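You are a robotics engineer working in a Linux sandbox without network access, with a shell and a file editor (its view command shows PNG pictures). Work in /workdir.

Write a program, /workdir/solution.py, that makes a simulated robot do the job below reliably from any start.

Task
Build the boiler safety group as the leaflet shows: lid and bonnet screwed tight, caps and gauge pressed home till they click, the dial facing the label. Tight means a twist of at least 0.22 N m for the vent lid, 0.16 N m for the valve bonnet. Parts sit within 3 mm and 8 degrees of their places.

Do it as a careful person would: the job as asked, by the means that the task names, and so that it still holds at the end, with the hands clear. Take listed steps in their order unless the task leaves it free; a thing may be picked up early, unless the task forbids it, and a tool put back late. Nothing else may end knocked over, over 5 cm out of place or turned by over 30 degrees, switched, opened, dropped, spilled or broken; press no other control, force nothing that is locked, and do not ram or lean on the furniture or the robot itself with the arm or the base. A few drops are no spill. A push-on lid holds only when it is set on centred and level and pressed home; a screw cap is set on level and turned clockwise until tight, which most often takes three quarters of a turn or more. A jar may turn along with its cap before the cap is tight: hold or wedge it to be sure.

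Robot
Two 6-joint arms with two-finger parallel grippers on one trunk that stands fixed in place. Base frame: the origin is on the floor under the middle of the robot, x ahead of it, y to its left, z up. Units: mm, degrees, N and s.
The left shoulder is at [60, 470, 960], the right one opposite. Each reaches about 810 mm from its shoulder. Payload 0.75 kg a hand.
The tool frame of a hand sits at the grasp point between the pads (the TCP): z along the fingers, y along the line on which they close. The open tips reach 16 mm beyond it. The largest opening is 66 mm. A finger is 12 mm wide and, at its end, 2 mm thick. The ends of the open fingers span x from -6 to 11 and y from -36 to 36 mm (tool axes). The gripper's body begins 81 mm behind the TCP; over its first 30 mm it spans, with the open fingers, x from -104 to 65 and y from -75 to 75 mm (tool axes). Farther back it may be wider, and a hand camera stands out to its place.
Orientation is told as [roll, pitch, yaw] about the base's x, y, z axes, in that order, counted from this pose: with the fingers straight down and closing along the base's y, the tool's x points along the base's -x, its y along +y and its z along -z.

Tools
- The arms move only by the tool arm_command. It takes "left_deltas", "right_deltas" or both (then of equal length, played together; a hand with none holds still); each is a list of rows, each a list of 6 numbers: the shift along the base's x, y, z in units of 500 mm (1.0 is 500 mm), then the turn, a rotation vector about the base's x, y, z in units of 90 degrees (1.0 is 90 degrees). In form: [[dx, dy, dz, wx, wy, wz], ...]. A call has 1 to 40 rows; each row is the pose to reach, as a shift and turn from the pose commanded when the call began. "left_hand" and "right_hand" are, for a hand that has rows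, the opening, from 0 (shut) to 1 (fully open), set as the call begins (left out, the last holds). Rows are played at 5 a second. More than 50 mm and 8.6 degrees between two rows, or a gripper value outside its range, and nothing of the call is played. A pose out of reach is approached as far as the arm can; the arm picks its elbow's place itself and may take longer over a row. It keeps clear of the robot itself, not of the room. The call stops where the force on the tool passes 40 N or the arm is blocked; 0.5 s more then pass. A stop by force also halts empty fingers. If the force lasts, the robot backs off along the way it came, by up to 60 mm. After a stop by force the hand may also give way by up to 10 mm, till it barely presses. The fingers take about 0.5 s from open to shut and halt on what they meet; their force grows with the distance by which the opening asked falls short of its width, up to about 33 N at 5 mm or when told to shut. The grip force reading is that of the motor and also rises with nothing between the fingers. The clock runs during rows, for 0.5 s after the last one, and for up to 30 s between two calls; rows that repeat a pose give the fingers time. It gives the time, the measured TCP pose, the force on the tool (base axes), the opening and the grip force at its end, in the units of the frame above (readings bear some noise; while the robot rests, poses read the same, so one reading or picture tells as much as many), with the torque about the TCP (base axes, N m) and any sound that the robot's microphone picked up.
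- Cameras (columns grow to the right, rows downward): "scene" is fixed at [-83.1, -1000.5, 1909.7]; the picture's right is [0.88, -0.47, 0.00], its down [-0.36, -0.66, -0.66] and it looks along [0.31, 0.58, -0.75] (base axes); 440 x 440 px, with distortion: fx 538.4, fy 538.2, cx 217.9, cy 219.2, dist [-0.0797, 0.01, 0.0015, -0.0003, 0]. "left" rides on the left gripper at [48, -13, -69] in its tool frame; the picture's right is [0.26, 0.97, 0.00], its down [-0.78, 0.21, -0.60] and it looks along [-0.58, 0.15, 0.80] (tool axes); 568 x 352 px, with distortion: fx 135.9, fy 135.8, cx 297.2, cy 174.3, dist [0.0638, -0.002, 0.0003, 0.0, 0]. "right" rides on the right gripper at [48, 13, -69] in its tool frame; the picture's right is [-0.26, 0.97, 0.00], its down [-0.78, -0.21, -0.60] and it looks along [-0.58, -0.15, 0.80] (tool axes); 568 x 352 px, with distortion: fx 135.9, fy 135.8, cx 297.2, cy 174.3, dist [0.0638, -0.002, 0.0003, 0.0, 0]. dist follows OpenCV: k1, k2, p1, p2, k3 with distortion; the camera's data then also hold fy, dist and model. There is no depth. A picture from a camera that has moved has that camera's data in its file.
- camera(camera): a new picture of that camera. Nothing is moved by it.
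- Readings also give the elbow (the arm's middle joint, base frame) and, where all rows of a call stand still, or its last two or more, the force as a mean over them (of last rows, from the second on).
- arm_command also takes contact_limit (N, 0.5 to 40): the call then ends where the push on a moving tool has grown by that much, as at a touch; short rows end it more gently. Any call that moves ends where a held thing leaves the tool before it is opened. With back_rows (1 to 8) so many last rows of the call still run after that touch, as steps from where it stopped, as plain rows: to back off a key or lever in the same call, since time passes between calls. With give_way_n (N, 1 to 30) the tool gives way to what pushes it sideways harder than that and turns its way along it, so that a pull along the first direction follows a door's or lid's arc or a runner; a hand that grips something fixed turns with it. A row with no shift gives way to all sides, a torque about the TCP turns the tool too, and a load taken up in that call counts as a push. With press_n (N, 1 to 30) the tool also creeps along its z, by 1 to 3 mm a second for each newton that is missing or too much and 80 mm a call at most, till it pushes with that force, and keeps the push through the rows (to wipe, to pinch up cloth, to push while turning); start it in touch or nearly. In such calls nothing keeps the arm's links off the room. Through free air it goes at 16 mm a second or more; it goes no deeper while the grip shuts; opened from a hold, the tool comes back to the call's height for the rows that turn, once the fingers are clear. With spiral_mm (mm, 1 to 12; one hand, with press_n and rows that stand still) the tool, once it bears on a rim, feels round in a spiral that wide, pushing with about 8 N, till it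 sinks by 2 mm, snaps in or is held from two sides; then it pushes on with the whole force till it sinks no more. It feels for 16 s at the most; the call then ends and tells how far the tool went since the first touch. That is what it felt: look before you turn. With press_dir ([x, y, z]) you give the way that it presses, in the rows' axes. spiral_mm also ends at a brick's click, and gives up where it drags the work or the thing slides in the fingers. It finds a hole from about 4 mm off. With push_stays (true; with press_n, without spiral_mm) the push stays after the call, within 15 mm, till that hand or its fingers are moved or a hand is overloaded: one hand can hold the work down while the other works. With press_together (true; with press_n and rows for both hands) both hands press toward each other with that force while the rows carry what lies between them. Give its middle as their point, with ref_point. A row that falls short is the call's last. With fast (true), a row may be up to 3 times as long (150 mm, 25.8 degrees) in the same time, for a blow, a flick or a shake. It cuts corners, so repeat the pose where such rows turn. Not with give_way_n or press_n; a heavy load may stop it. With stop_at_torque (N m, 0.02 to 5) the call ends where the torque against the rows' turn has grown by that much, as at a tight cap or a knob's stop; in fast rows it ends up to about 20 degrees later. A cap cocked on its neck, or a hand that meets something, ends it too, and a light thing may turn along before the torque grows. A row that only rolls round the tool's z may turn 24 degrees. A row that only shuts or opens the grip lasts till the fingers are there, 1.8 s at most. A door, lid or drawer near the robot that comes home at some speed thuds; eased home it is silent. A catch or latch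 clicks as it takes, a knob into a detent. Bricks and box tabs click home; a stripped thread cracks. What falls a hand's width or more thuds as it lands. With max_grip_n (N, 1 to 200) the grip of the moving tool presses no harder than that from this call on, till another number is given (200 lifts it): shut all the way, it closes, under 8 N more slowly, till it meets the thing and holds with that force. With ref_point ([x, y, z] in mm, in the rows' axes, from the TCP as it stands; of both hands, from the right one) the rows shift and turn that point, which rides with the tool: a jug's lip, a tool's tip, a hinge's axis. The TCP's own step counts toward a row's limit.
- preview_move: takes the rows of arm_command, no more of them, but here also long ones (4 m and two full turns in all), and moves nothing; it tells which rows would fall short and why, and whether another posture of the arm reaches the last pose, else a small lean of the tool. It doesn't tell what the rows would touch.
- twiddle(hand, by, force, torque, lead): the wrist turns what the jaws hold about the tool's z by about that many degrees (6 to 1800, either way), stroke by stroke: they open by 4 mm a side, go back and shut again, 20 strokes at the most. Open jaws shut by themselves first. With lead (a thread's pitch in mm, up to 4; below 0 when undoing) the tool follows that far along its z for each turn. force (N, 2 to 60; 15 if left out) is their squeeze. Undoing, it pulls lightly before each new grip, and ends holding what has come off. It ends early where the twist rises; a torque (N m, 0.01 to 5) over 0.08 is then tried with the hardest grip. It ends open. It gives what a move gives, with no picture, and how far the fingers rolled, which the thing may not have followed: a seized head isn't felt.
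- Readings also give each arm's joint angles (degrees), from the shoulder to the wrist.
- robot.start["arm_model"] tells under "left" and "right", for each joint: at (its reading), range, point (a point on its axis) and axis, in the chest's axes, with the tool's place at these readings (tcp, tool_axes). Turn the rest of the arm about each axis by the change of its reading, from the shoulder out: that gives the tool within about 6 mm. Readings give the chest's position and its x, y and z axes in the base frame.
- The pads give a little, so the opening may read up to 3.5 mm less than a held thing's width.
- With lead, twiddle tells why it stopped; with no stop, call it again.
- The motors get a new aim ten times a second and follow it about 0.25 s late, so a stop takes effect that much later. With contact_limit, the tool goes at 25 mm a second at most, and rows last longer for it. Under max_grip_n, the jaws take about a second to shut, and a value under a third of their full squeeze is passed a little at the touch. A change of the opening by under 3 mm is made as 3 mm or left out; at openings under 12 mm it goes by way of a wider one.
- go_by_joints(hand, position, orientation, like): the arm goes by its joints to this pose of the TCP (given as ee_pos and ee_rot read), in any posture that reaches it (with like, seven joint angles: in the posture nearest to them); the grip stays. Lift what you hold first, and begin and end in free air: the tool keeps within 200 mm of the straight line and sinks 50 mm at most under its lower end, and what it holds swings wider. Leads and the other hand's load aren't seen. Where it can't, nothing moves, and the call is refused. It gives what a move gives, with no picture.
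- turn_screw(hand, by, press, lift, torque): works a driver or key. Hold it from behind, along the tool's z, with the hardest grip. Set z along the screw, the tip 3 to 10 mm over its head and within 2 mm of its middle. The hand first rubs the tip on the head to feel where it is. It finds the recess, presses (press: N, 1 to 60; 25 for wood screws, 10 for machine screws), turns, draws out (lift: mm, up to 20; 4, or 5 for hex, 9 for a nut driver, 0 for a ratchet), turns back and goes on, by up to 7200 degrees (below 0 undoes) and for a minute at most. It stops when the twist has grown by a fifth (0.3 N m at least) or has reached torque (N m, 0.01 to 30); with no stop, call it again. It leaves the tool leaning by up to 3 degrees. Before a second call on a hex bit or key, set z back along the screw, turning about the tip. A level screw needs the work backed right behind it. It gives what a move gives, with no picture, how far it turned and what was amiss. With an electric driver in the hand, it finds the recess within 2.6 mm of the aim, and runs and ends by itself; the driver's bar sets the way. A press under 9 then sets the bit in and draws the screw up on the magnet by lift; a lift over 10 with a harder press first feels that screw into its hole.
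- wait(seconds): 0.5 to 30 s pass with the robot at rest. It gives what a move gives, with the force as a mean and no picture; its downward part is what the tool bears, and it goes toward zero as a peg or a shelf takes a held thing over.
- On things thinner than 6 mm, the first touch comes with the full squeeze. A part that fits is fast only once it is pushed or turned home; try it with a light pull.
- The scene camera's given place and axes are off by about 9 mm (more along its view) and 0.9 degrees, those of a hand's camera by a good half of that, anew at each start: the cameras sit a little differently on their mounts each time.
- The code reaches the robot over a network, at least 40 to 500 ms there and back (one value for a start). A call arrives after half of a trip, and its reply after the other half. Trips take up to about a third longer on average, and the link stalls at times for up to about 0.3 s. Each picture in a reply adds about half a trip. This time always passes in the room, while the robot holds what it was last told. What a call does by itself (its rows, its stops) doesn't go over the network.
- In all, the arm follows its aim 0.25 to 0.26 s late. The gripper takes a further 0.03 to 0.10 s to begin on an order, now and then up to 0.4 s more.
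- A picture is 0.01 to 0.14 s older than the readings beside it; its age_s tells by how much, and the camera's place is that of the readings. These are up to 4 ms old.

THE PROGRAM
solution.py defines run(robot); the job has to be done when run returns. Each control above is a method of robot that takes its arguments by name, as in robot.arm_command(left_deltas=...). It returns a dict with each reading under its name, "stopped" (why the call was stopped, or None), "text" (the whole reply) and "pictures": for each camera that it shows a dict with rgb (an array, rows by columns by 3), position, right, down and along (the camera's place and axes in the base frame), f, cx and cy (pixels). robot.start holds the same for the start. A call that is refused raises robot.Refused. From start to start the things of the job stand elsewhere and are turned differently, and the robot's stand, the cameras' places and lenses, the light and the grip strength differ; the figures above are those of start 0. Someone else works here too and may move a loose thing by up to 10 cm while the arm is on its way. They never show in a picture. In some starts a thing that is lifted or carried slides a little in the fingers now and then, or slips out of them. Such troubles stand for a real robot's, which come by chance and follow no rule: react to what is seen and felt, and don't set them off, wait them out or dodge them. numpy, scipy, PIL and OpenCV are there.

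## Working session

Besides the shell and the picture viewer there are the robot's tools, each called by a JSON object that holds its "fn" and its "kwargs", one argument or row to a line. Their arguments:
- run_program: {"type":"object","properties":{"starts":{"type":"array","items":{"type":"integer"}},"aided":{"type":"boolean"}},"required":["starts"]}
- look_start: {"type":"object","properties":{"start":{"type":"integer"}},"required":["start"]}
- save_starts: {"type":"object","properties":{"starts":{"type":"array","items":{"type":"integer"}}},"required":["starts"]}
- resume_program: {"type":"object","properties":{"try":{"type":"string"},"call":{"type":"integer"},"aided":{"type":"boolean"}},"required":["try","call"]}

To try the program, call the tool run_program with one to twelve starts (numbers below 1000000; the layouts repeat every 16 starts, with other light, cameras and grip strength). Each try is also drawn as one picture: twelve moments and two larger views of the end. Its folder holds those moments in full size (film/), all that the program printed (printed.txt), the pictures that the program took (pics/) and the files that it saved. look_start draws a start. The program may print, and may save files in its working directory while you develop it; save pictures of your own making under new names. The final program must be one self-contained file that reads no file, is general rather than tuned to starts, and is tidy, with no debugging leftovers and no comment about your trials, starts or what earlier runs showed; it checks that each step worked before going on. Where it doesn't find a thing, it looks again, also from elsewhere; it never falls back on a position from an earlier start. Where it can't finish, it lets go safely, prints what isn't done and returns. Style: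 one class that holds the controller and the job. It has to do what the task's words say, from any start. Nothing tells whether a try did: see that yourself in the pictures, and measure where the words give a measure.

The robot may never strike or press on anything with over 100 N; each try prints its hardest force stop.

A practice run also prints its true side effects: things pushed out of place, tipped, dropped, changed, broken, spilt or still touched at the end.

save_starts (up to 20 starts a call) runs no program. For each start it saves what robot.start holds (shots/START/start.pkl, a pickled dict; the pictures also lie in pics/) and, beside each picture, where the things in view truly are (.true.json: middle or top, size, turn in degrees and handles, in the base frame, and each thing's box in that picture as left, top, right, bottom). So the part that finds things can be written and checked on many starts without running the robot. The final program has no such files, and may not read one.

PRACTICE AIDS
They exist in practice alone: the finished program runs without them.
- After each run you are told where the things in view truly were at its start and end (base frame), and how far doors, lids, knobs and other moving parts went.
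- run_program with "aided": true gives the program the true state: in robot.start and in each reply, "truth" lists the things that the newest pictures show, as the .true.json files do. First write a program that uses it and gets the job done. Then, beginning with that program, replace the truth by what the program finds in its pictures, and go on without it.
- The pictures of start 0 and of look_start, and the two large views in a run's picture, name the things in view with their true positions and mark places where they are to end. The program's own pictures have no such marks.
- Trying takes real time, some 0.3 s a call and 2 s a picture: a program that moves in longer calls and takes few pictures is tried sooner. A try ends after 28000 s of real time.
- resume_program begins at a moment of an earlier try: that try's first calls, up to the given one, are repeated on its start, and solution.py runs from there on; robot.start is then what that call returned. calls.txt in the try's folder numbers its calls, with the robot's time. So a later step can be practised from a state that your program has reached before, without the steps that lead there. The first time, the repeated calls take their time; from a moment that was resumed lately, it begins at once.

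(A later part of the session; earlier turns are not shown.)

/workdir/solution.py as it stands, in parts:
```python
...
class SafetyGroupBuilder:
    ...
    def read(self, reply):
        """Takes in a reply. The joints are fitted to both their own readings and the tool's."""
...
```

```bash
cd /workdir; cat src/b_shapes.py src/c_edges.py
```

```text
# ---------------------------------------------------------------------------------------------------- things

def log_colour(rgb):
    """Log brightness, a red-to-green and a blue-to-yellow balance."""
    red, green, blue = np.moveaxis(np.log(np.maximum(np.asarray(rgb, np.float32), 0) + 8), -1, 0)
    return np.stack([green, red - green + .55 * (blue - green), blue - green], -1)


def board_colour(tones):
    """The commonest log colour among pixels that ought to show the board. It serves as the white balance."""
    guess = np.median(tones, 0)
    for width in (2, 1.5, 1, 1):
        near = np.all(abs(tones - guess) < width * np.array([.3, .03, .06]), 1)
        guess = np.median(tones[near], 0) if near.any() else guess
    return guess


# Log colour of each material against the board's, and its spread.
COLOURS = {
    'wood': ((-.08, 0, 0), (.16, .025, .035)), 'bench': ((-.37, -.175, .17), (.18, .025, .035)),
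    'plate': ((-.65, -.065, .37), (.25, .025, .04)), 'rim': ((-1.14, -.02, .22), (.2, .04, .06)),
    'brass': ((-.3, -.15, -.36), (.7, .06, .16)), 'white': ((0, 0, .22), (.22, .025, .04)),
    'black': ((-1, .01, .2), (.28, .035, .08)), 'red': ((-.8, .68, .14), (.35, .16, .09)),
    'fibre': ((-.65, .5, .08), (.2, .12, .06)), 'steel': ((-.35, .01, .19), (.3, .025, .045)),
    'oak': ((-.45, .05, -.09), (.3, .03, .06)), 'finger': ((-1.6, 0, .22), (.4, .07, .1)),
    'room': ((-.2, 0, .2), (.8, .08, .12))}
MATERIAL = {name: k for k, name in enumerate(COLOURS)}
COLOUR_MEAN, COLOUR_SPREAD = np.array(list(COLOURS.values())).swapaxes(0, 1)
COLOUR_STEP = COLOUR_MEAN[:, None] - COLOUR_MEAN
CONTRAST = COLOUR_STEP / (COLOUR_SPREAD[:, None] ** 2 + COLOUR_SPREAD ** 2)
CONTRAST /= np.sum(CONTRAST * COLOUR_STEP, -1, keepdims=True) + 1e-9


def disc(material, radius, low, high, at=(0, 0, 0), axis=2, bore=0, exact=True):
    """A cylinder along an axis. Only the edges of exact solids are measured against."""
    axes = np.roll(np.eye(3), 2 - axis, 1)
    return Item(material=MATERIAL[material], pose=pose(at + axes[:, 2] * (low + high) / 2, axes), round=True,
                half=np.array([radius, radius, (high - low) / 2]), bore=bore, exact=exact)


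def block(material, low, high, exact=True):
    return Item(material=MATERIAL[material], pose=pose(np.add(low, high) / 2), round=False,
                half=np.subtract(high, low) / 2, bore=0, exact=exact)


BENCH_TOP, PLATE_TOP = -12., 12.
WORKSPACE = np.array([[-200, -560], [235, 560]])
VENT, SOCKET, VALVE = 75 * Y, 0 * Y, -75 * Y
BOARD = Item(name='board', pose=np.eye(4), solids=[
    block('wood', (-120, -370, BENCH_TOP), (180, 370, 0)),
    block('bench', (-166, -900, -40), (600, 900, BENCH_TOP), exact=False),
    block('oak', (86.3, 176.3, 0), (134.2, 224.2, 18)), block('oak', (-70, 279, 0), (-10, 285, 8), exact=False),
    block('oak', (-70, 295, 0), (-10, 301, 8), exact=False), disc('oak', 3.4, 0, 13, (-40, -200, 0), exact=False),
    disc('oak', 15, 0, 2.5, (40, -290, 0), bore=11, exact=False)])
STAND = Item(name='stand', pose=np.eye(4), solids=[
    block('plate', (-55, -120, 11.1), (55, 120, 11.5)), block('rim', (-55, -120, 0), (55, 120, 11.1), exact=False),
    block('white', (-51.7, -55.3, 11.3), (-38.3, 55.3, 12.3)), disc('brass', 17, 11, 31, exact=False),
    block('brass', (-14.95, -83.5, 30.7), (14.95, 83.2, 54.1)), disc('brass', 11.8, 54, 71.7, SOCKET, bore=5.2),
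    disc('brass', 24.8, 54.1, 87.9, VENT, bore=17.5), disc('brass', 20.6, 87.5, 99.9, VENT, bore=17.5),
    disc('brass', 18.85, 50.1, 77.6, VALVE, bore=11.3), disc('brass', 14.9, 77, 89.6, VALVE, bore=11.3),
    disc('brass', 15, -120, -80, (0, 0, 63), 1, exact=False)])

# A finger in the tool frame, y counted from its pad: sections of z, x from, x to, y from, y to.
FINGER = np.array([[16, -2.6, 7.4, 0, 1.5], [-17, -14, 14.2, 3, 14.7], [-35, -20.5, 17, 5, 31],
                   [-50, -25.5, 29, 6, 26], [-85, -38, 12, 8, 44]])
HAND_BODY = [block('finger', (-27, -78, -112), (35, 78, -79)), block('finger', (35, -30, -100), (70, 30, -62)),
             block('finger', (-114, -32, -147), (0, 32, -88)), block('finger', (-42, -36, -300), (42, 36, -110))]
FINGER_CORNERS = np.array([[7.4, .4, 16.1], [-2.4, .1, 15.8], [-24.5, 6.2, -47.1], [14.2, 14.7, -16.7]])


# ---------------------------------------------------------------------------------------------------- seeing

def project(view, points, camera=None):
    """Pixels of points; a camera pose other than the view's own may be given."""
    local = carry(invert(view.camera if camera is None else camera), points)
    depth = np.maximum(local[..., 2], 1e-3)
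    x, y = local[..., 0] / depth, local[..., 1] / depth
    k1, k2, p1, p2, k3 = view.distortion
    r2 = np.minimum(x * x + y * y, 9)
    gain = 1 + r2 * (k1 + r2 * (k2 + r2 * k3))
    return np.stack([x * gain + 2 * p1 * x * y + p2 * (r2 + 2 * x * x),
                     y * gain + p1 * (r2 + 2 * y * y) + 2 * p2 * x * y], -1) * view.focal + view.centre


def sight_lines(view, pixels):
    """Directions of pixels in the camera's axes."""
    lens = np.array([[view.focal[0], 0, view.centre[0]], [0, view.focal[1], view.centre[1]], [0, 0, 1]])
    flat = cv2.undistortPointsIter(pixels.reshape(-1, 1, 2), lens, view.distortion, None, None, (3, 50, 1e-8))
    return np.c_[flat[:, 0], np.ones(len(flat))]


def sample(image, pixels, method=cv2.INTER_LINEAR, outside=None):
    """The image at rows by columns of pixels."""
    border = dict(borderMode=cv2.BORDER_REPLICATE) if outside is None else dict(borderValue=outside)
    return cv2.remap(image, np.clip(pixels, -999, 9999).astype(np.float32), None, method, **border)


def cast(bodies, origin, directions):
    """How far each ray runs to the first solid, that solid's material and the number of its body."""
    solids = [(solid, body.pose @ solid.pose, k) for k, body in enumerate(bodies) for solid in body.solids]
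    back = invert(np.array([frame for _, frame, _ in solids]))
    half = np.array([solid.half for solid, _, _ in solids])[:, None]
    is_round, bore = (np.array([getattr(solid, key) for solid, _, _ in solids])[:, None] for key in ('round', 'bore'))
    start = carry(back, np.reshape(origin, (-1, 3)))
    way = np.reshape(directions, (-1, 3)) @ back[:, :3, :3].swapaxes(1, 2)
    way = np.where(abs(way) < 1e-7, 1e-7, way)
    one, other = (-half - start) / way, (half - start) / way
    low, high = np.minimum(one, other), np.maximum(one, other)
    a, b, c = (u[..., 0] * v[..., 0] + u[..., 1] * v[..., 1] for u, v in ((way, way), (start, way), (start, start)))
    outer, inner = (np.sqrt(np.maximum(b * b - a * (c - radius ** 2), 0)) for radius in (half[..., 0], bore))
    near = np.maximum(np.where(is_round, (-b - outer) / a, np.maximum(low[..., 0], low[..., 1])), low[..., 2])
    far = np.minimum(np.where(is_round, (outer - b) / a, np.minimum(high[..., 0], high[..., 1])), high[..., 2])
    near = np.where(abs(near * a + b) < inner, (inner - b) / a, near)
    reach = np.where((near < far) & (near > 0), near, np.inf)
    first, reach = reach.argmin(0), reach.min(0)
    hit = np.isfinite(reach)
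    return (reach, np.where(hit, np.array([solid.material for solid, _, _ in solids])[first], MATERIAL['room']),
            np.where(hit, np.array([k for _, _, k in solids])[first], -1))


def outline(solid, eye, spacing):
    """Points on a solid's silhouette, its direction there and a way out of the solid, in the solid's frame."""
    half, lines, pieces = solid.half, [], []
    if solid.round:
        count = int(np.clip(2 * np.pi * half[0] / spacing, 12, 70))
        angles = (np.arange(count) + .5) * 2 * np.pi / count
        ring = np.c_[np.cos(angles), np.sin(angles), np.zeros(count)]
        for end in (-1, 1):
            seen = end * eye[2] > half[2]
            out = ring[(ring @ eye > half[0]) != seen]
            pieces.append((out * half[0] + end * half[2] * Z, np.cross(Z, out), out + end * Z))
            out = ring[((ring @ eye < solid.bore) != seen) & (solid.bore > 0)]
            pieces.append((out * solid.bore + end * half[2] * Z, np.cross(Z, out), end * Z - out))
        if np.hypot(*eye[:2]) > half[0]:
            for side in (-1, 1):
                out = turn(Z * (heading(eye) + side * np.degrees(np.arccos(half[0] / np.hypot(*eye[:2])))))[:, 0]
                lines.append((out * half[0], 2, out))
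    else:
        for i, j, k in ((0, 1, 2), (1, 2, 0), (2, 0, 1)):
            for u, v in ((-1, -1), (-1, 1), (1, -1), (1, 1)):
                if (u * eye[i] > half[i]) != (v * eye[j] > half[j]):
                    out = u * np.eye(3)[i] + v * np.eye(3)[j]
                    lines.append((out * half, k, out))
    for middle, k, out in lines:
        count = int(min(2 * half[k] / spacing + .6, 80))
        along = np.tile(np.eye(3)[k], (count, 1))
        points = middle + along * (half[k] * ((2 * np.arange(count)[:, None] + 1) / max(count, 1) - 1))
        pieces.append((points, along, np.tile(out, (count, 1))))
    return [np.vstack(column) for column in zip(*pieces)] if pieces else [np.zeros((0, 3))] * 3


def edge_points(view, points, along, out):
    """Edge points with their outward normals in space and in the picture, and the pixels per mm across them."""
    normal = unit(np.cross(points - view.camera[:3, 3], along))
    normal *= np.sign(np.sum(normal * out, 1))[:, None]
    pixel = project(view, points)
    across = unit((project(view, points + .01 * unit(along)) - pixel)[:, ::-1] * [1, -1])
    gain = np.sum((project(view, points + .1 * normal) - pixel) * across, 1) / .1
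    return Item(point=points, normal=normal, pixel=pixel, across=across * np.sign(gain)[:, None], gain=abs(gain))


def subset(edges, keep):
    return Item(**{key: value[keep] for key, value in vars(edges).items()})


def in_sight(view, points):
    """Which points lie inside the picture and are not behind the fingers."""
    local = carry(invert(view.camera), points)
    hidden = sample(view.hidden, project(view, points)[None], cv2.INTER_NEAREST, 1)[0]
    return (local[:, 2] > 10) & (np.hypot(local[:, 0], local[:, 1]) < 2.4 * local[:, 2]) & (hidden == 0)


def contour(view, body, world, spacing=2.5):
    """The visible points of a body's silhouette at which it stands out from another material."""
    eye, pieces = view.camera[:3, 3], []
    for solid in body.solids:
        if solid.exact:
            frame = body.pose @ solid.pose
            local = carry(invert(frame), eye)
            distance = max(np.linalg.norm(np.maximum(abs(local) - solid.half, 0)), 40)
            points, along, out = outline(solid, local, spacing * distance / view.focal[0])
            pieces.append((carry(frame, points), along @ frame[:3, :3].T, out @ frame[:3, :3].T,
                           np.full(len(points), solid.material)))
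    points, along, out, material = map(np.concatenate, zip(*pieces))
    edges = edge_points(view, points, along, out)
    edges.inside = edges.outside = material
    edges = subset(edges, in_sight(view, points))
    if len(edges.point):
        rays = edges.point - eye
        pixel = edges.normal * np.linalg.norm(rays, axis=1)[:, None] / view.focal[0]
        reach, seen, _ = cast(world, eye, np.vstack([rays + 1.5 * pixel, rays + .2 * pixel, rays - .1 * pixel]))
        reach, (edges.outside, beside, within) = reach[:len(rays)], seen.reshape(3, -1)
        edges = subset(edges, (reach > .91) & (edges.outside != edges.inside) & (beside == edges.outside)
                       & (within == edges.inside))
    return edges


def find_edges(view, edges, radius):
    """Pixels from each edge point to the matching colour step in the picture, and how far that is trusted."""
    if not len(edges.point):
        return np.zeros(0), np.zeros(0)
    steps = np.arange(-radius - 3, radius + 3.01, .5)
    pixels = edges.pixel[:, None] + edges.across[:, None] * steps[:, None]
    aside = edges.across[:, None, ::-1] * [.8, -.8]
    colours = sum(sample(view.rgb, pixels + k * aside, cv2.INTER_CUBIC) / 3 for k in (-1, 0, 1))
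    tone = log_colour(colours) - view.balance - COLOUR_MEAN[edges.outside, None]
    shade = np.clip(np.einsum('nkc,nc->nk', tone, CONTRAST[edges.inside, edges.outside]), -.1, 1)
    drop = (shade[:, 2:-10] + shade[:, 3:-9] + shade[:, 4:-8] - shade[:, 8:-4] - shade[:, 9:-3] - shade[:, 10:-2]) / 3
    score = drop * (1 - .35 * (steps[6:-6] / (radius + .5)) ** 2)
    score[sample(view.hidden, pixels[:, 6:-6], cv2.INTER_NEAREST, 1) > 0] = 0
    rows, best = np.arange(len(score)), score.argmax(1)
    strength = drop[rows, best] * (score[rows, best] > 0)
    mix = np.einsum('nkc,nc->nk', colours, colours[rows, best + 2] - colours[rows, best + 10])
    slope = np.zeros_like(mix)
    slope[:, 2:-2] = mix[:, :-4] + mix[:, 1:-3] - mix[:, 3:-1] - mix[:, 4:]
    peak = best + 3 + slope[rows[:, None], best[:, None] + np.arange(3, 10)].argmax(1)
    before, top, after = (slope[rows, peak + k] for k in (-1, 0, 1))
    offset = steps[peak] + .5 * np.clip(.5 * (before - after) / np.minimum(before - 2 * top + after, -1e-6), -.5, .5)
    return offset, np.clip((strength - .2) / .3, 0, 1) * (top >= np.maximum(before, after))


def edge_motion(edges, pivot):
    """Pixels that each edge point moves per mm and degree of its body's motion about the pivot."""
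    push = edges.normal * edges.gain[:, None]
    return np.c_[push, np.radians(np.cross(edges.point - pivot, push))]


def align(frame, spread, measure, radii):
    """Moves a pose, known to the given covariance, till the edges that measure(pose, radius) finds fit it.
    Columns of the edges' motion beyond the sixth stand for errors of the measurement, each with a spread of 1."""
    start, fit = frame, None
    for radius in radii:
        motion, offset, trust = measure(frame, radius)
        step, firmness, noise = np.zeros(motion.shape[1]), np.eye(motion.shape[1]), max(.7, radius / 3)
        firmness[:6, :6] = np.linalg.inv(spread)
        for _ in range(6):
            weight = trust / (1 + ((offset - motion @ step) / max(.8, .5 * radius)) ** 2) ** 2
            lever = motion.T * weight / noise ** 2
            step = np.linalg.solve(lever @ motion + firmness, lever @ offset + firmness[:, :6] @ gap(start, frame))
        frame = nudge(frame, step[:6])
        fit = Item(pose=frame, information=lever @ motion, pull=lever @ (offset - motion @ step), count=len(offset),
                   support=weight.sum() / max(len(offset), 1))
    return fit


def behind_fingers(origin, directions, opening):
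    """Which rays, given in the tool frame, run through a finger."""
    hit = np.zeros(len(directions), bool)
    for side in (-1, 1):
        start, ways = origin * [1, side, 1] - Y * opening / 2, (directions * [1, side, 1]).astype(np.float32)
        for front, back in zip(FINGER, FINGER[1:]):
            slope = (back - front)[1:] / (back - front)[0]
            signs = np.array([-1, 1, -1, 1])
            faces = np.vstack([signs[:, None] * np.c_[np.eye(2)[[0, 0, 1, 1]], -slope], Z, -Z])
            limits = np.r_[signs * (front[1:] - slope * front[0]), front[0], -back[0]]
            rate = faces.astype(np.float32) @ ways.T + 1e-9
            reach = (limits - faces @ start).astype(np.float32)[:, None] / rate
            hit |= np.where(rate < 0, reach, 0).max(0) < np.where(rate > 0, reach, 1e9).min(0)
    return hit


def finger_edges(view, opening):
    """The sharp edges of both fingers, for a view whose camera is given in the tool frame."""
    pieces = []
    for side in (-1, 1):
        corners = (FINGER_CORNERS + Y * opening / 2) * [1, side, 1]
        for a, b, count in ((0, 1, 3), (1, 2, 24), (0, 3, 16)):
            points = np.linspace(corners[a], corners[b], count + 2)[1:-1]
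            pieces.append((points, np.tile(corners[b] - corners[a], (count, 1)), points - corners.mean(0)))
    edges = edge_points(view, *map(np.vstack, zip(*pieces)))
    edges.inside, edges.outside = (np.full(len(edges.point), MATERIAL[name]) for name in ('finger', 'room'))
    return edges


def camera_mount(views, drawn):
    """Where the camera truly sits in the tool frame, from how it sees the fingers."""
    views = [Item(**dict(vars(view), camera=drawn, hidden=0 * view.hidden)) for view in views]
    shifts = mesh(*[np.arange(-18, 18.1, 1.5)] * 3)
    score = -np.sum(shifts ** 2, 1) / 3000
    for view in views[:3]:
        edges = subset(finger_edges(view, view.opening), slice(None, None, 2))
        pixels = project(view, edges.point - shifts[:, None])
        light = cv2.GaussianBlur(log_colour(view.rgb)[..., 0], (0, 0), 1.2)
        rise_across = sample(light, pixels + 3 * edges.across) - sample(light, pixels - 3 * edges.across)
        score += np.clip(rise_across, -.3, 1).mean(1)

    def measure(mount, radius):
        found = []
        for view in views:
            view.camera = mount
            edges = finger_edges(view, view.opening)
            found.append((-edge_motion(edges, mount[:3, 3]), *find_edges(view, edges, radius)))
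        return map(np.concatenate, zip(*found))
    return align(nudge(drawn, np.r_[shifts[score.argmax()], 0, 0, 0]), variance(5, .2), measure, (6, 4, 3, 2, 2)).pose


def variance(shift, angle):
    """The covariance of a pose from the spread of its shift and of its turn."""
    return np.diag(np.r_[np.ones(3) * shift, np.ones(3) * angle] ** 2)


def hinged(spread, axes, lever):
    """A covariance that is told in other axes and about a pivot; the lever leads from there to the pose."""
    change = np.kron(np.eye(2), axes)
    change[:3, 3:] = np.radians(np.cross(axes.T, lever).T)
    return change @ spread @ change.T


def material_odds(view):
    """For each pixel, the likelihood of each material."""
    tone = log_colour(cv2.GaussianBlur(view.rgb, (0, 0), .6)) - view.balance
    tone[..., 1] += (view.rgb[..., 0] > 249) * np.clip(-tone[..., 1], 0, .12)
    odds = [(1 + np.sum(((tone - mean) / spread) ** 2, -1) / 6) ** -4.5 / spread.prod()
            for mean, spread in zip(COLOUR_MEAN.astype(np.float32), COLOUR_SPREAD.astype(np.float32))]
    odds[MATERIAL['brass']] += np.float32(3000) * ((view.rgb[..., 0] > 247) & (view.rgb[..., 1] > 232))
    return dict(zip(COLOURS, odds))


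def from_above(view, image, places, height):
    """An image of the view laid onto a level grid of places, and where that grid is in sight."""
    points = np.concatenate([places, np.full(places.shape[:-1] + (1,), height)], -1)
    pixels = project(view, points)
    local = carry(invert(view.camera), points)
    seen = (sample(view.hidden, pixels, cv2.INTER_NEAREST, 1) == 0) & (local[..., 2] > 0)
    return sample(image, pixels) * seen, seen


def find_stand(view):
    """The stand's x, y and yaw in the frame of a view's camera pose, and how well it matches there."""
    xs, ys = np.arange(-420, 420, 6.), np.arange(-600, 600, 6.)
    odds = material_odds(view)
    total = sum(odds.values())
    maps = {name: from_above(view, odds[name] / total, mesh(xs, ys).reshape(len(xs), -1, 2), 8)[0]
            for name in ('plate', 'wood', 'brass')}
    best = (0, None)
    for yaw in range(-60, 61, 5):
        x, y = abs(mesh(*[np.arange(-180, 181, 6.)] * 2) @ spin(2, yaw)[:2, :2]).T.reshape(2, 61, 61)
        plate, bar, near = (x < 55) & (y < 120), (x < 25) & (y < 95), (x < 100) & (y < 165)
        patterns = {'plate': plate & ~bar, 'wood': near & ~plate, 'brass': plate}
        shares = [cv2.filter2D(maps[name], -1, pattern / pattern.sum(), borderType=cv2.BORDER_CONSTANT)
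                  for name, pattern in patterns.items()]
        score = shares[0] * shares[1] * np.minimum(shares[2] * 8, 1)
        i, j = np.unravel_index(score.argmax(), score.shape)
        best = max(best, (score[i, j], (xs[i], ys[j], yaw)), key=lambda pair: pair[0])
    return best[1], best[0]
```

```bash
cd /workdir/dev; for f in dbg.py rec.py y6.py L.py rp.py replay.py m.py an.py t.py ed.py; do echo "#### $f"; cat $f; done
```

```text
#### dbg.py

def _fmt(a):
    if isinstance(a,np.ndarray): return '['+' '.join('%.1f'%v for v in a.ravel())+']'
    if isinstance(a,(tuple,list)): return '('+' '.join(map(_fmt,a))+')'
    if isinstance(a,float): return '%.4g'%a
    return str(a)
def _shot(b,v,part,name,half=50):
    P=carry(part.pose,part.height/2*Z); e=v.camera[:3,3]; z=unit(P-e); x=unit(np.cross(z,Z)); y=np.cross(z,x); D=np.linalg.norm(P-e); n=300
    g=np.linspace(-half,half,n); im=sample(v.rgb.astype(np.uint8),project(v,P+g[None,:,None]*x+g[:,None,None]*y),cv2.INTER_CUBIC,0)[...,::-1].copy()
    w=[BOARD,b.stand]+[p for p in b.parts.values() if p.pose is not None]
    for body,c in ((part,(255,0,255)),(b.stand,(255,255,0))):
        r=contour(v,body,w,3).point-e; u=np.c_[r@x,r@y]/(r@z)[:,None]*D
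        for a in (u+half)/(2*half)*(n-1):
            if abs(a).max()<5000: cv2.circle(im,tuple(np.round(a*8).astype(int)),6,c,-1,cv2.LINE_AA,3)
    for th,c in ((3,(0,0,0)),(1,(255,255,255))): cv2.putText(im,name,(3,14),0,.45,c,th)
    b.robot.shots=getattr(b.robot,'__dict__').get('shots',0)+1
    cv2.imwrite('dbg_%04d_%03d.png'%(b.robot.n,b.robot.shots),im)
def _truth(b,part):
    T=b.robot.truth
    if part is None or part.name not in T or part.pose is None: return ''
    t=T[part.name]; k=T['safety group kit board']['centre']; f=part.pose if part.grip is None else [b.tool(a)@part.grip for a in b.arms if a.load is part][0]
    h=carry(f,part.hull); m=(h.max(0)+h.min(0))/2; c=np.array(t['centre'])-[k[0]-30,k[1],732]
    return ' |T '+_fmt(c)+' err '+_fmt(m-c)+' foot %.1f tilt %s/%.0f'%(t['foot_top_z'][0]-732,t['tilt'],angle_between(f[:3,2],Z))
def _note(self,tag,part,*a,views=()):
    with open('notes.txt','a') as f: print(self.robot.n,'%.0f'%self.reply['clock'],tag,part.name.split()[-1] if part else '',*map(_fmt,a),_truth(self,part),*[l for l in self.reply['text'].split('\n') if l.startswith(('heard','stopped'))],file=f)
    if views:
        V=[Item(**dict(vars(v),shares=None,rgb=cv2.imencode('.png',v.rgb.astype(np.uint8))[1],hidden=cv2.imencode('.png',v.hidden)[1],arm=None,side=v.arm.side,mount=v.arm.mount)) for v in views]
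        _pk.dump(dict(n=self.robot.n,tag=tag,name=part.name,views=V,poses={n:p.pose for n,p in self.parts.items()},seated=[p.name for p in self.fitted()],grip=part.grip,stand=self.stand.pose,tools={a.side:self.tool(a) for a in self.arms},truth=dict(self.robot.truth)),open('views.pkl','ab'))
    for v in views: _shot(self,v,part,f'{self.robot.n} {tag} {part.name}')
SafetyGroupBuilder.note=_note
def extra(b): return [l for l in b.reply['text'].split('\n') if not l.startswith(('left','right','chest','clock'))]
def fresh(b):
    new={p.name:p for p in make_parts()}
    for n,p in b.parts.items():
        for k in ('solids','grips','hull','size','squeeze','tilts','area','height','waist'): setattr(p,k,getattr(new[n],k))
        for k,v in vars(new[n]).items(): vars(p).setdefault(k,v)
    return b
def resumed(robot,path):
    r=Rec(robot); b=fresh(load_state(SafetyGroupBuilder,r,'/workdir/runs/'+path+'.pkl')); b.read(robot.start); b.stand.solids=STAND.solids
    new=[Item(part=b.parts[n],site=s,mouth=m,rest=r,home=h,twist=TWISTS.get(n),pushed=n in PUSH_FITS) for n,s,m,r,h in STEPS]
    old=getattr(b,'steps',[Item(reached=False,clicked=False,turned=0,done=False) for _ in new]); b.steps=[Item(**dict(vars(o),**vars(n))) for o,n in zip(old,new)]
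    return b
def tr(b,name):
    T=b.robot.truth; t=T[name]; s=T['safety group stand']; k=T['safety group kit board']['centre']
    return f"{np.array(t['centre'])-[k[0]-30,k[1],732]} yaw {t['yaw']} tilt {t['tilt']} foot {t['foot_top_z'][0]-732} stand {s['centre'][0]-k[0]+30},{s['centre'][1]-k[1]},{s['yaw']+90}"
#### rec.py
import pickle as _pk, os as _os, time as _tm, traceback as _tb
np.set_printoptions(precision=2,suppress=True,linewidth=200)
class Rec:
    def __init__(s,robot):
        s.r=robot; s.start=robot.start; s.Refused=robot.Refused; s.n=0; s.f=open('log.pkl','wb'); s.truth={}; s.keep('start',{},robot.start)
    def keep(s,name,k,r):
        for t in r.get('truth',[]): s.truth[t['name']]=t
        d=dict(r); d['pictures']={h:dict(p,rgb=cv2.imencode('.png',p['rgb'])[1]) for h,p in r.get('pictures',{}).items()}
        _pk.dump((name,k,d),s.f); s.f.flush()
    def __getattr__(s,name):
        def call(**k):
            r=getattr(s.r,name)(**k); s.n+=1; s.keep(name,k,r); return r
        return call
def readlog(path):
    out=[]; f=open(path,'rb')
    while 1:
        try: name,k,d=_pk.load(f)
        except (EOFError,_pk.UnpicklingError): return out
        out.append((name,k,d))
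def unpack(d): return dict(d,pictures={h:dict(p,rgb=cv2.imdecode(p['rgb'],1)) for h,p in d['pictures'].items()})
class Replay:
    class Refused(Exception): pass
    def __init__(s,path,n=0):
        s.log=readlog(path); s.start=unpack(s.log[0][2]); s.n=n; s.truth={}
        for _,_,d in s.log[:n+1]:
            for t in d.get('truth',[]): s.truth[t['name']]=t
    def __getattr__(s,name):
        def call(**k):
            s.n+=1
            if s.n>=len(s.log) or s.log[s.n][0]!=name: raise StopIteration(f'replay ends at {s.n}: wants {name}')
            r=unpack(s.log[s.n][2])
            for t in r.get('truth',[]): s.truth[t['name']]=t
            return r
        return call
def save_state(b,name):
    d=dict(vars(b)); r=d.pop('robot'); d['views']=[Item(**dict({k:x for k,x in vars(v).items() if k!='shares'},shares=None,rgb=v.rgb.astype(np.uint8))) for v in d['views']]
    _pk.dump((d,r.n,r.truth),open(name+'.pkl','wb')); print('STATE',name,'call',r.n,'t',b.reply['clock'])
def load_state(cls,robot,path):
    d,n,truth=_pk.load(open(path,'rb')); b=cls.__new__(cls); b.__dict__.update(d); b.robot=robot; robot.n=n; robot.truth.update(truth)
    for v in b.views: v.rgb=v.rgb.astype(np.float32)
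    return b
#### y6.py

def run(robot):
    r=Rec(robot); b=SafetyGroupBuilder(r); fit=b.fit; t0=_tm.process_time(); log=[]
    def f(step):
        fit(step); b.views=b.views[-2:]; k=b.steps.index(step)+1; _save(b,'s%d'%k); log.append('%d:%d@%.0f'%(k,r.n,b.reply['clock']))
    def _save(b,name):
        d={k:v for k,v in vars(b).items() if k not in('fit','robot')}; d['views']=[Item(**dict(vars(v),shares=None,rgb=v.rgb.astype(np.uint8))) for v in d['views']]
        keep={p.name:p.grips for p in b.parts.values()}
        for p in b.parts.values(): p.grips=None
        _pk.dump((d,r.n,r.truth),open(name+'.pkl','wb'))
        for p in b.parts.values(): p.grips=keep[p.name]
    def g(step):
        if not log: _save(b,'s0'); log.append('0:%d@%.0f'%(r.n,b.reply['clock']))
        f(step)
    b.fit=g
    try: b.build()
    except Exception: _tb.print_exc(limit=-4,file=open('error.txt','w')); print('EXCEPTION',open('error.txt').read()[-500:])
    print(*log,'cpu %.0f'%(_tm.process_time()-t0))
#### L.py
import mk,pickle,glob,json,sys,time,os
open('/workdir/dev/_lib.py','w').write(mk.source())
from _lib import *
import _lib
sys.path.append('/workdir')
from tools_montage import montage
np.set_printoptions(precision=2,suppress=True,linewidth=200)
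def oldviews():
    V=[]
    for c in pickle.load(open('cams.pkl','rb')):
        o=np.r_[c['S'][:2],732]; hid=c['hide'].astype(np.uint8); hid[:3]=hid[-3:]=1; hid[:,:3]=hid[:,-3:]=1
        V.append(Item(rgb=c['rgb'].astype(np.float32),balance=board_colour(log_colour(cv2.blur(c['rgb'],(3,3))),np.array([5.1,.01,-.29])),q=c['q'],camera=pose(c['t']-o,c['R']),focal=np.array([c['f'],c['fy']]),centre=np.array([c['cx'],c['cy']]),distortion=np.array(c['dist'],float),hidden=hid,side=c['h'],run=c['run'],truth=c['truth'],origin=o,w=c['w'],mount=pose(c['tm'],c['Rm']),read=pose(c['tp'],c['tR'])))
    return V
def crop(v,P,half,n=260,pts=None,w=None,gamma=1):
    P=np.array(P,float); e=v.camera[:3,3]; z=unit(P-e); x=unit(np.cross(z,Z)); y=np.cross(z,x); D=np.linalg.norm(P-e)
    g=np.linspace(-half,half,n); im=sample(np.ascontiguousarray(v.rgb).astype(np.uint8),project(v,P+g[None,:,None]*x+g[:,None,None]*y),cv2.INTER_CUBIC,0)[...,::-1].copy()
    if gamma!=1: im=(255*(im/255.)**gamma).astype(np.uint8)
    if pts is not None:
        r=pts-e; u=np.c_[r@x,r@y]/(r@z)[:,None]*D
        for i,a in enumerate((u+half)/(2*half)*(n-1)):
            if abs(a).max()<5000: cv2.circle(im,tuple(np.round(a*8).astype(int)),8,(255,0,255) if w is None or w[i]>.3 else (255,255,0),-1,cv2.LINE_AA,3)
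    return im
def full(v,pts=None,scale=2,w=None):
    im=cv2.resize(v.rgb[...,::-1].astype(np.uint8),None,fx=scale,fy=scale,interpolation=cv2.INTER_CUBIC)
    if pts is not None and len(pts):
        for i,u in enumerate(project(v,pts)):
            if abs(u).max()<3000: cv2.circle(im,tuple(np.round(((u+.5)*scale-.5)*8).astype(int)),7,(255,0,255) if w is None or w[i]>.3 else (255,255,0),-1,cv2.LINE_AA,3)
    return cv2.rotate(im,cv2.ROTATE_180)
def text(im,s,y=14): cv2.putText(im,s,(3,y),0,.45,(0,0,0),3); cv2.putText(im,s,(3,y),0,.45,(255,255,255),1); return im
exec(open('/workdir/dev/rec.py').read().replace("_pk.load(","_U("),globals())
class _Un(pickle.Unpickler):
    def find_class(s,m,n): return globals()[n] if m in('__main__','<run_path>','solution') else super().find_class(m,n)
def _U(f): return _Un(f).load()
class Dummy:
    class Refused(Exception): pass
    def __init__(s): s.truth={}
def state(path):
    return load_state(SafetyGroupBuilder,Dummy(),'/workdir/runs/'+path+'.pkl')
def tmid(b,name):
    T=b.robot.truth; return np.array(T[name]['centre'])-[*T['safety group stand']['centre'][:2],732]
def surveyed(s):
    b=state(f'02{6 if s in (2,3,7,11,12) else 2}_start{s}/s1'); b.stand=Item(**vars(STAND)); b.parts={p.name:p for p in make_parts()}; b.views=[]
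    for n,f in pickle.load(open('/workdir/dev/surv.pkl','rb'))[s].items(): b.parts[n].pose=f
    return b

def noted(run):
    f=open(f'/workdir/runs/{run}/views.pkl','rb'); out=[]
    while 1:
        try: d=Item(**_U(f))
        except EOFError: return out
        for v in d.views:
            v.rgb=cv2.imdecode(v.rgb,1); v.hidden=cv2.imdecode(v.hidden,0)
        out.append(d)
def scene(d):
    P={p.name:p for p in make_parts()}
    for n,f in d.poses.items(): P[n].pose=f
    st=Item(**dict(vars(STAND),pose=d.stand))
    for v in d.views:
        v.rgb=v.rgb.astype(np.float32); v.arm=Item(rays=sight_lines(v,mesh(np.arange(.5,352,2),np.arange(.5,568,2))[:,::-1].copy()))
        ex=cast([BOARD,st],v.camera[:3,3],v.arm.rays[::7]@v.camera[:3,:3].T)[1]; bd=(ex==MATERIAL['wood'])&(v.hidden[::2,::2].ravel()[::7]==0)
        if bd.sum()>80: v.balance=board_colour(log_colour(cv2.blur(v.rgb,(3,3))[::2,::2].reshape(-1,3)[::7][bd]))
    return P[d.name],[BOARD,st]+[p for p in P.values() if p.pose is not None]
def tc(d,name=None):
    k=d.truth['safety group kit board']['centre']; return np.array(d.truth[name or d.name]['centre'])-[k[0]-30,k[1],732]
def save(ims,n=5,name='a'):
    ims=list(ims)+[ims[0]*0]*(-len(ims)%n); cv2.imwrite(f'/workdir/v/{name}.png',np.vstack([np.hstack(ims[i:i+n]) for i in range(0,len(ims),n)]))

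from q2 import truth
def synth(s):
    r=Dummy(); r.start=pickle.load(open(f'/workdir/shots/{s}/start.pkl','rb')); b=SafetyGroupBuilder(r); T=truth(s); k=T['safety group stand']['centre']; b.layout=np.array([k[0],k[1],732,0.])
    for n,p in b.parts.items():
        if n not in T: continue
        t=T[n]; f=spin(2,t['yaw']-90)@spin(1,t['tilt']) if t['tilt'] else spin(2,t['yaw']+90)
        if t['tilt'] and not p.round: f=f@spin(2,180)
        S=pickle.load(open('/workdir/dev/surv.pkl','rb')).get(s,{}).get(n)
        if t['tilt'] and p.round and S is not None: f=pose(0*Z,S[:3,:3])
        h=carry(f,p.hull); p.pose=pose(np.array(t['centre'])-[k[0],k[1],732]-(h.max(0)+h.min(0))/2)@f
    return b
#### rp.py
import sys,os,pickle,inspect
d='/workdir/runs/'+sys.argv[1]; src=open(d+'/solution.py').read(); os.makedirs('/tmp/rp'+sys.argv[1],exist_ok=True); os.chdir('/tmp/rp'+sys.argv[1])
exec(src); SafetyGroupBuilder.note=lambda *a,**k:None
R=Replay(d+'/log.pkl'); b=SafetyGroupBuilder(R); out=[]; fo=b.follow
def follow(arm,path,**k):
    q0,p0=arm.joints.copy(),arm.play.copy(); who=[f.function for f in inspect.stack(0)[1:4]]; r=fo(arm,path,**k)
    pt=arm.load.grip[:3,3] if arm.load else 0*Z; T=b.tool(arm,arm.joints+np.vstack([np.zeros(6),.01*np.eye(6)])); P=np.array([carry(t,pt) for t in T])
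    out.append(dict(n=R.n,who=who,side=arm.side,load=arm.load and arm.load.name,q0=q0,p0=p0,goal=path[-1],q1=arm.joints.copy(),cmd=b.last,J=(P[1:]-P[0])/.01,foot=P[0],force=arm.force,k=k,rows=len(path),path=path,out=b.outward(arm,P[0]))); return r
b.follow=follow; se=b.send
def send(arm,c,*a,**k): b.last=c[-1]; return se(arm,c,*a,**k)
b.send=send
try: b.build()
except StopIteration as e: print(e)
pickle.dump(out,open('/workdir/dev/mv_'+sys.argv[1]+'.pkl','wb')); print(len(out))
#### replay.py
import sys,os,mk
d='/workdir/runs/'+sys.argv[1]; os.chdir(d)
for f in ('views.pkl','notes.txt'):
    if os.path.exists(f): os.rename(f,f+'.old')
src=mk.source()+''.join(open('/workdir/dev/'+f).read() for f in sys.argv[2:])
exec(src)
R=Replay(d+'/log.pkl'); Rec=lambda r:r; save_state=lambda *a:None
try: run(R)
except (StopIteration,Trouble) as e: print(e)
#### m.py
import sys,glob,cv2,numpy as np
fs=sorted(glob.glob(f'/workdir/runs/{sys.argv[1]}/dbg_*.png'))[int(sys.argv[2]) if len(sys.argv)>2 else 0:][:20]; ims=[cv2.imread(f) for f in fs]; n=5
ims+=[ims[0]*0]*(-len(ims)%n); cv2.imwrite('/workdir/v/a.png',np.vstack([np.hstack(ims[i:i+n]) for i in range(0,len(ims),n)]))
#### an.py
import sys,glob,re
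for d in sorted(glob.glob(f'/workdir/runs/{sys.argv[1]}_start*')):
    L=open(d+'/notes.txt').read().split('\n'); out=[]
    for l in L:
        if ' seat ' in l:
            m=re.findall(r'\(([\d.]+) ([\d.]+) (\d+)\)',l); best=max(m,key=lambda a:float(a[1])); t=re.search(r'foot ([\d.]+) tilt (\d+)',l)
            out.append(f"{l.split()[3][:4]} {float(best[1]):.2f} z{best[0]}/{t.group(1)[:-2] if t else '?'}"+(f" t{t.group(2)}" if t and t.group(2)!='0' else ''))
    print(d[-3:],'; '.join(out))
#### t.py
from L import *
for s in map(int,sys.argv[1:]):
    b=synth(s)
    out=f'{s} stand {b.layout[:2].round()} '
    for st in b.steps:
        p=st.part; n=p.name
        if p.pose is None: out+=f'{n[-6:]}:? '
        else:
            t0=time.time()
            try: m=b.plan(p,b.goals(st)); out+=f'{n[-6:]}:{m.cost:.0f}{"" if m.final else "*w%.0f/%.0fs"%(m.width,time.time()-t0)} '
            except Trouble:
                maps=b.obstacles(p); c,f=b.options(p.grips,b.equivalents(p,p.pose),maps)
                out+=f'\n   {n[-6:]}:FAIL pick {np.isfinite(c).sum(1)} mid {middle_of(p).round()} r %.0f axis %.0f/%.0f\n'%(min(np.linalg.norm((middle_of(p)-b.shoulder(a))[:2]) for a in b.arms),heading(p.pose[:3,2]),angle_between(p.pose[:3,2],Z))
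        p.seat=pose(st.site+st.home*Z)
        if st.twist:
            try: a,l,az=b.widest_arc(p,st.site+(st.home+p.waist[0]+2)*Z,p.waist[1]); out+=f'({a.side[0]} {l} {5*len(az)}) '
            except Trouble: out+='(NOARC) '
    print(out,flush=True)
#### ed.py
import os
os.chdir('/workdir/src')
def sub(f,a,b):
    s=open(f).read(); assert a in s,(f,a); open(f,'w').write(s.replace(a,b))
def between(f,a,z,b):
    s=open(f).read(); i=s.index(a); j=s.index(z,i) if z else len(s); open(f,'w').write(s[:i]+b+s[j:])
```

```bash
cd /workdir/dev; cat > mk.py <<'E'
import glob,sys,re
def source(files=None): return ''.join(open(f).read() for f in sorted(glob.glob('/workdir/src/[a-y]_*.py')))
def clean(s): return re.sub(r'^ *self\.note\(.*\n','',s,flags=re.M)
if __name__=='__main__':
    s=source()
    if len(sys.argv)==1: s=clean(s)
    for f in sys.argv[1:] or ['/workdir/src/z_run.py']: s+=open(f).read()
    compile(s,'solution.py','exec')
    open('/workdir/solution.py','w').write(s)
E
cat ../src/z_run.py; grep -n "gauge" ../runs/035_start167/notes.txt | cut -c1-210 | head -90
```

```text
def run(robot):
    SafetyGroupBuilder(robot).build()
134:485 952 find gauge (0.65 0.65 0.49 0.03)  |T [108.0 -52.0 12.0] err [0.4 0.1 -0.3] foot 0.0 tilt 90/90
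135:487 960 take gauge right w 10 cost 146 lean 41 False score 0.56 [0.1 0.6 -0.4]  |T [108.0 -52.0 12.0] err [0.4 0.5 -0.1] foot 0.0 tilt 90/89
136:492 969 shut gauge [-0.7 -1.1 0.1] [0.4 0.4 0.6] 8.7  |T [108.0 -53.0 12.0] err [0.4 1.5 -0.1] foot -1.0 tilt 89/89
137:495 975 load gauge ([0.5 0.1 -0.6 1.0] 0.63 93) ([0.5 0.1 -0.6 1.0] 0.64 93)  |T [-49.0 -297.0 38.0] err [0.1 -1.6 0.8] foot 26.0 tilt 90/89
138:503 991 find gauge (0.71 0.7 0.52 0.19)  |T [-48.0 -296.0 12.0] err [-0.5 -0.7 -0.2] foot 0.0 tilt 90/90
139:505 1004 take gauge right w 49.6 cost 46 lean 50 False score 0.49 [0.1 -1.6 -0.2]  |T [-48.0 -296.0 12.0] err [-0.9 -2.3 0.1] foot 0.0 tilt 90/90
140:509 1012 shut gauge [0.3 -0.7 0.1] [1.5 0.5 0.1] 48.7  |T [-46.0 -296.0 12.0] err [-2.9 -2.3 0.1] foot 0.0 tilt 90/90
141:514 1023 load gauge ([0.9 -0.1 0.7 0.7] 0.52 210) ([0.9 -0.1 0.7 0.7] 0.51 211)  |T [-11.0 -2.0 132.0] err [-0.9 -0.9 0.8] foot 95.0 tilt 0/1
142:517 1026 load gauge ([0.1 0.2 -0.1 -0.0] 0.53 199) ([0.1 0.2 -0.1 0.0] 0.53 201)  |T [-6.0 -5.0 115.0] err [-1.5 -0.8 1.5] foot 79.0 tilt 1/0
143:520 1030 aimed gauge [0.6 0.1 76.6]  |T [-7.0 -4.0 112.0] err [0.2 -0.8 1.3] foot 76.0 tilt 1/0
144:521 1032 lower gauge 68.5 [0.6 -0.3 66.8] [0.0 0.0 1.0]  |T [-7.0 -4.0 102.0] err [0.5 -1.3 1.5] foot 66.0 tilt 1/0
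145:522 1034 lower gauge 60 [0.8 -0.4 61.4] [-4.0 -2.0 4.0]  |T [-7.0 -4.0 97.0] err [0.8 -1.5 1.2] foot 60.0 tilt 1/0
146:529 1048 find gauge (0.53)  |T [-7.0 -5.0 97.0] err [-0.6 0.0 1.9] foot 60.0 tilt 0/1
147:531 1053 take gauge right w 23.6 cost 8 lean 26 True score 0.54 [0.4 3.3 -1.1]  |T [-7.0 -5.0 97.0] err [-0.3 1.0 1.0] foot 60.0 tilt 0/3
148:538 1065 shut gauge [0.1 -0.8 -2.1] [0.4 -0.3 0.5] 23.2  |T [-6.0 -4.0 97.0] err [-1.3 0.0 1.0] foot 60.0 tilt 1/3
149:543 1074 load gauge ([-0.3 0.5 0.2 -0.1] 0.48 228) ([-0.3 0.5 0.2 -0.1] 0.48 228)  |T [-4.0 -4.0 132.0] err [-2.3 -0.1 1.2] foot 95.0 tilt 2/1
150:546 1076 load gauge ([-0.8 0.3 0.1 -1.0] 0.46 224) ([-0.9 0.2 0.2 -1.1] 0.45 226)  |T [-4.0 -2.0 119.0] err [-2.2 -1.1 0.7] foot 81.0 tilt 3/1
151:550 1082 aimed gauge [0.8 0.1 79.1]  |T [-3.0 -4.0 115.0] err [-3.8 -1.9 0.8] foot 78.0 tilt 2/1
152:551 1084 lower gauge 68.5 [1.8 2.0 72.6] [-7.0 -5.0 2.0]  |T [-3.0 -2.0 109.0] err [-3.3 -1.4 0.3] foot 71.0 tilt 3/1
153:552 1086 lower gauge 60 [3.5 3.9 72.2] [-2.0 -2.0 10.0]  |T [-1.0 -1.0 109.0] err [-3.5 -1.3 -0.1] foot 72.0 tilt 2/1
154:555 1088 load gauge ([0.2 0.2 -0.2 0.5] 0.47 227) ([0.3 0.4 -0.3 0.5] 0.47 226)  |T [-6.0 -4.0 117.0] err [-2.2 0.2 1.3] foot 80.0 tilt 2/1
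155:559 1093 aimed gauge [-1.5 -0.5 74.3]  |T [-6.0 -4.0 110.0] err [-2.7 -1.0 1.1] foot 73.0 tilt 2/1
156:560 1095 lower gauge 68.5 [1.2 -0.1 72.4] [5.0 4.0 -2.0]  |T [-4.0 -4.0 109.0] err [-2.8 -1.4 0.1] foot 72.0 tilt 2/0
157:561 1097 lower gauge 60 [3.2 2.5 72.0] [1.0 -0.0 11.0]  |T [-2.0 -3.0 108.0] err [-2.8 -0.8 0.6] foot 71.0 tilt 2/1
158:564 1098 load gauge ([0.5 0.5 -0.3 0.8] 0.43 231) ([0.3 1.7 -0.3 0.4] 0.42 232)  |T [-3.0 -6.0 117.0] err [-2.4 -0.4 0.7] foot 80.0 tilt 2/1
159:568 1104 aimed gauge [2.0 1.2 79.3]  |T [-2.0 -2.0 116.0] err [-3.2 -1.6 0.0] foot 79.0 tilt 2/1
160:569 1106 lower gauge 68.5 [2.3 2.3 72.3] [8.0 4.0 0.0]  |T [-1.0 -2.0 109.0] err [-3.3 -1.1 0.1] foot 72.0 tilt 2/0
161:570 1108 lower gauge 60 [4.0 3.6 72.2] [-4.0 -4.0 12.0]  |T [0.0 -1.0 109.0] err [-2.9 -1.6 -0.2] foot 71.0 tilt 3/1
162:573 1110 load gauge ([-0.4 1.5 -0.1 -0.7] 0.44 224) ([-0.5 1.5 -0.1 -0.9] 0.44 224)  |T [-4.0 -5.0 115.0] err [-2.5 -0.4 1.0] foot 78.0 tilt 2/2
163:577 1116 aimed gauge [-2.6 -2.4 74.5]  |T [-6.0 -6.0 111.0] err [-3.1 -1.5 0.4] foot 74.0 tilt 2/2
164:578 1117 lower gauge 68.5 [3.3 1.3 72.4] [8.0 5.0 -1.0]  |T [-2.0 -3.0 109.0] err [-3.7 -1.3 0.1] foot 71.0 tilt 4/1
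165:579 1119 lower gauge 60 [4.3 4.5 72.2] [2.0 -1.0 13.0]  |T [-1.0 -1.0 109.0] err [-3.8 -1.1 -0.2] foot 71.0 tilt 4/2
166:582 1121 load gauge ([0.3 -0.0 -0.4 0.3] 0.42 212) ([0.3 0.0 -0.4 0.3] 0.42 211)  |T [-4.0 -4.0 112.0] err [-3.0 -0.7 1.7] foot 75.0 tilt 3/0
167:586 1126 aimed gauge [-2.1 0.0 74.4]  |T [-6.0 -3.0 110.0] err [-3.5 -1.7 1.2] foot 73.0 tilt 3/0
168:587 1128 lower gauge 68.5 [0.7 1.7 74.0] [-2.0 -1.0 1.0]  |T [-3.0 -1.0 110.0] err [-4.1 -1.8 0.7] foot 73.0 tilt 3/1
169:590 1130 load gauge ([0.3 -0.2 -0.2 0.4] 0.49 222) ([0.3 -0.2 -0.2 0.4] 0.48 223)  |T [-4.0 -2.0 120.0] err [-2.6 -0.7 0.9] foot 83.0 tilt 3/0
170:592 1133 aimed gauge [0.3 -1.1 76.3]  |T [-4.0 -4.0 112.0] err [-4.0 -2.2 1.0] foot 75.0 tilt 4/1
171:593 1135 lower gauge 68.5 [-0.9 -0.1 72.2] [-4.0 -2.0 3.0]  |T [-5.0 -5.0 108.0] err [-3.7 -1.2 0.9] foot 71.0 tilt 3/0
172:594 1137 lower gauge 60 [3.3 4.4 72.7] [-7.0 -7.0 8.0]  |T [-1.0 -1.0 109.0] err [-3.7 -1.9 0.4] foot 71.0 tilt 3/1
173:597 1139 load gauge ([0.2 -0.1 -0.1 0.4] 0.46 227) ([0.3 -0.1 -0.1 0.4] 0.46 225)  |T [-4.0 -4.0 117.0] err [-2.8 -0.8 0.8] foot 79.0 tilt 3/0
174:601 1144 aimed gauge [0.5 0.0 78.1]  |T [-4.0 -3.0 114.0] err [-3.2 -1.8 0.8] foot 77.0 tilt 3/0
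175:602 1146 lower gauge 68.5 [3.1 1.7 72.4] [1.0 -0.0 8.0]  |T [-2.0 -2.0 109.0] err [-2.7 -2.0 0.1] foot 71.0 tilt 3/1
176:603 1148 lower gauge 60 [5.7 4.2 72.7] [-1.0 -2.0 14.0]  |T [1.0 0.0 109.0] err [-3.3 -2.3 0.3] foot 71.0 tilt 3/2
177:606 1150 load gauge ([0.2 -0.1 -0.0 0.4] 0.46 229) ([0.2 -0.1 0.0 0.5] 0.46 229)  |T [-4.0 -3.0 117.0] err [-2.9 -1.0 1.4] foot 80.0 tilt 3/1
178:608 1153 aimed gauge [1.5 0.7 76.1]  |T [-3.0 -3.0 112.0] err [-2.9 -1.1 0.9] foot 75.0 tilt 2/0
179:609 1155 lower gauge 68.5 [3.4 2.9 72.6] [1.0 0.0 10.0]  |T [0.0 0.0 109.0] err [-3.0 -2.0 0.3] foot 71.0 tilt 3/1
180:610 1157 lower gauge 60 [5.7 5.3 72.4] [-2.0 -3.0 13.0]  |T [2.0 2.0 109.0] err [-3.1 -2.2 0.1] foot 71.0 tilt 3/2
181:613 1159 load gauge ([0.2 0.2 -0.3 0.3] 0.47 227) ([0.2 0.1 -0.3 0.3] 0.48 227)  |T [-2.0 -3.0 115.0] err [-3.1 -0.8 1.4] foot 78.0 tilt 2/0
182:616 1163 aimed gauge [-0.9 -1.5 77.5]  |T [-5.0 -5.0 113.0] err [-3.6 -1.3 1.3] foot 76.0 tilt 2/0
183:617 1165 lower gauge 68.5 [0.8 1.7 72.8] [-3.0 -3.0 3.0]  |T [-5.0 -3.0 108.0] err [-3.1 -1.9 1.5] foot 71.0 tilt 3/0
184:618 1167 lower gauge 60 [3.1 4.5 72.9] [-1.0 -1.0 11.0]  |T [-3.0 -1.0 109.0] err [-2.9 -1.9 0.5] foot 71.0 tilt 3/1
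185:621 1169 load gauge ([0.2 -0.1 0.1 0.3] 0.48 224) ([0.2 -0.1 0.1 0.3] 0.48 224)  |T [-5.0 -3.0 117.0] err [-2.1 -1.0 0.9] foot 80.0 tilt 3/0
186:625 1175 aimed gauge [0.7 -0.7 78.8]  |T [-4.0 -4.0 115.0] err [-3.1 -1.9 0.6] foot 78.0 tilt 3/0
187:626 1177 lower gauge 68.5 [-1.1 1.4 72.3] [-6.0 -4.0 5.0]  |T [-4.0 -3.0 108.0] err [-3.3 -2.0 1.1] foot 71.0 tilt 2/0
188:627 1179 lower gauge 60 [1.3 3.8 72.5] [-7.0 -6.0 11.0]  |T [-2.0 -1.0 109.0] err [-3.1 -2.3 0.2] foot 71.0 tilt 2/1
189:630 1180 load gauge ([0.0 0.1 -0.1 0.1] 0.48 227) ([0.0 0.1 -0.2 0.1] 0.48 227)  |T [-3.0 -2.0 115.0] err [-2.4 -1.2 1.4] foot 78.0 tilt 2/0
190:634 1186 aimed gauge [-1.2 2.3 80.7]  |T [-5.0 -1.0 117.0] err [-3.4 -1.7 0.5] foot 80.0 tilt 2/0
191:635 1188 lower gauge 68.5 [1.5 3.0 72.5] [2.0 1.0 9.0]  |T [-4.0 1.0 109.0] err [-3.3 -2.2 0.2] foot 71.0 tilt 3/1
192:636 1190 lower gauge 60 [3.3 5.5 72.6] [-2.0 -2.0 13.0]  |T [-3.0 2.0 109.0] err [-2.6 -1.4 0.3] foot 71.0 tilt 3/1
193:636 1190 TROUBLE  the pressure gauge does not go in 
194:642 1202 load gauge ([0.1 -1.8 0.9 0.3] 0.61 171) ([0.2 -2.0 0.7 0.3] 0.62 174)  |T [-45.0 192.0 292.0] err [-2.5 1.4 -2.6] foot 266.0 tilt 100/99
195:651 1221 find gauge (-0)  |T [89.0 39.0 20.0] err [-135.5 150.3 -8.2] foot -18.0 tilt 64/90
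196:667 1248 find gauge (0.46)  |T [89.0 39.0 20.0] err [-11.8 -0.2 -2.8] foot -18.0 tilt 64/4
197:667 1248 TROUBLE  neither hand can get at the pressure gauge 
198:674 1260 find gauge (0.48 0.19 0.18 0.07)  |T [89.0 39.0 20.0] err [-9.9 -1.1 -6.0] foot -18.0 tilt 64/6
199:674 1260 TROUBLE  neither hand can get at the pressure gauge 
200:681 1273 find gauge (0.49 0.44 0.17 0.09)  |T [89.0 39.0 20.0] err [-9.8 -1.7 -5.4] foot -18.0 tilt 64/6
201:681 1273 TROUBLE  neither hand can get at the pressure gauge 
202:688 1286 find gauge (0.43 0.44 0.17 0.11)  |T [89.0 39.0 20.0] err [-14.5 0.7 2.7] foot -18.0 tilt 64/26
203:688 1286 TROUBLE  neither hand can get at the pressure gauge 
204:695 1298 find gauge (0.43 0.41 0.13 0.1)  |T [89.0 39.0 20.0] err [-13.1 -0.9 -1.6] foot -18.0 tilt 64/31
205:695 1298 TROUBLE  neither hand can get at the pressure gauge 
206:702 1311 find gauge (0.49 0.21 0.16 0.08)  |T [89.0 39.0 20.0] err [-12.4 -1.3 -2.7] foot -18.0 tilt 64/32
207:702 1311 TROUBLE  neither hand can get at the pressure gauge 
```

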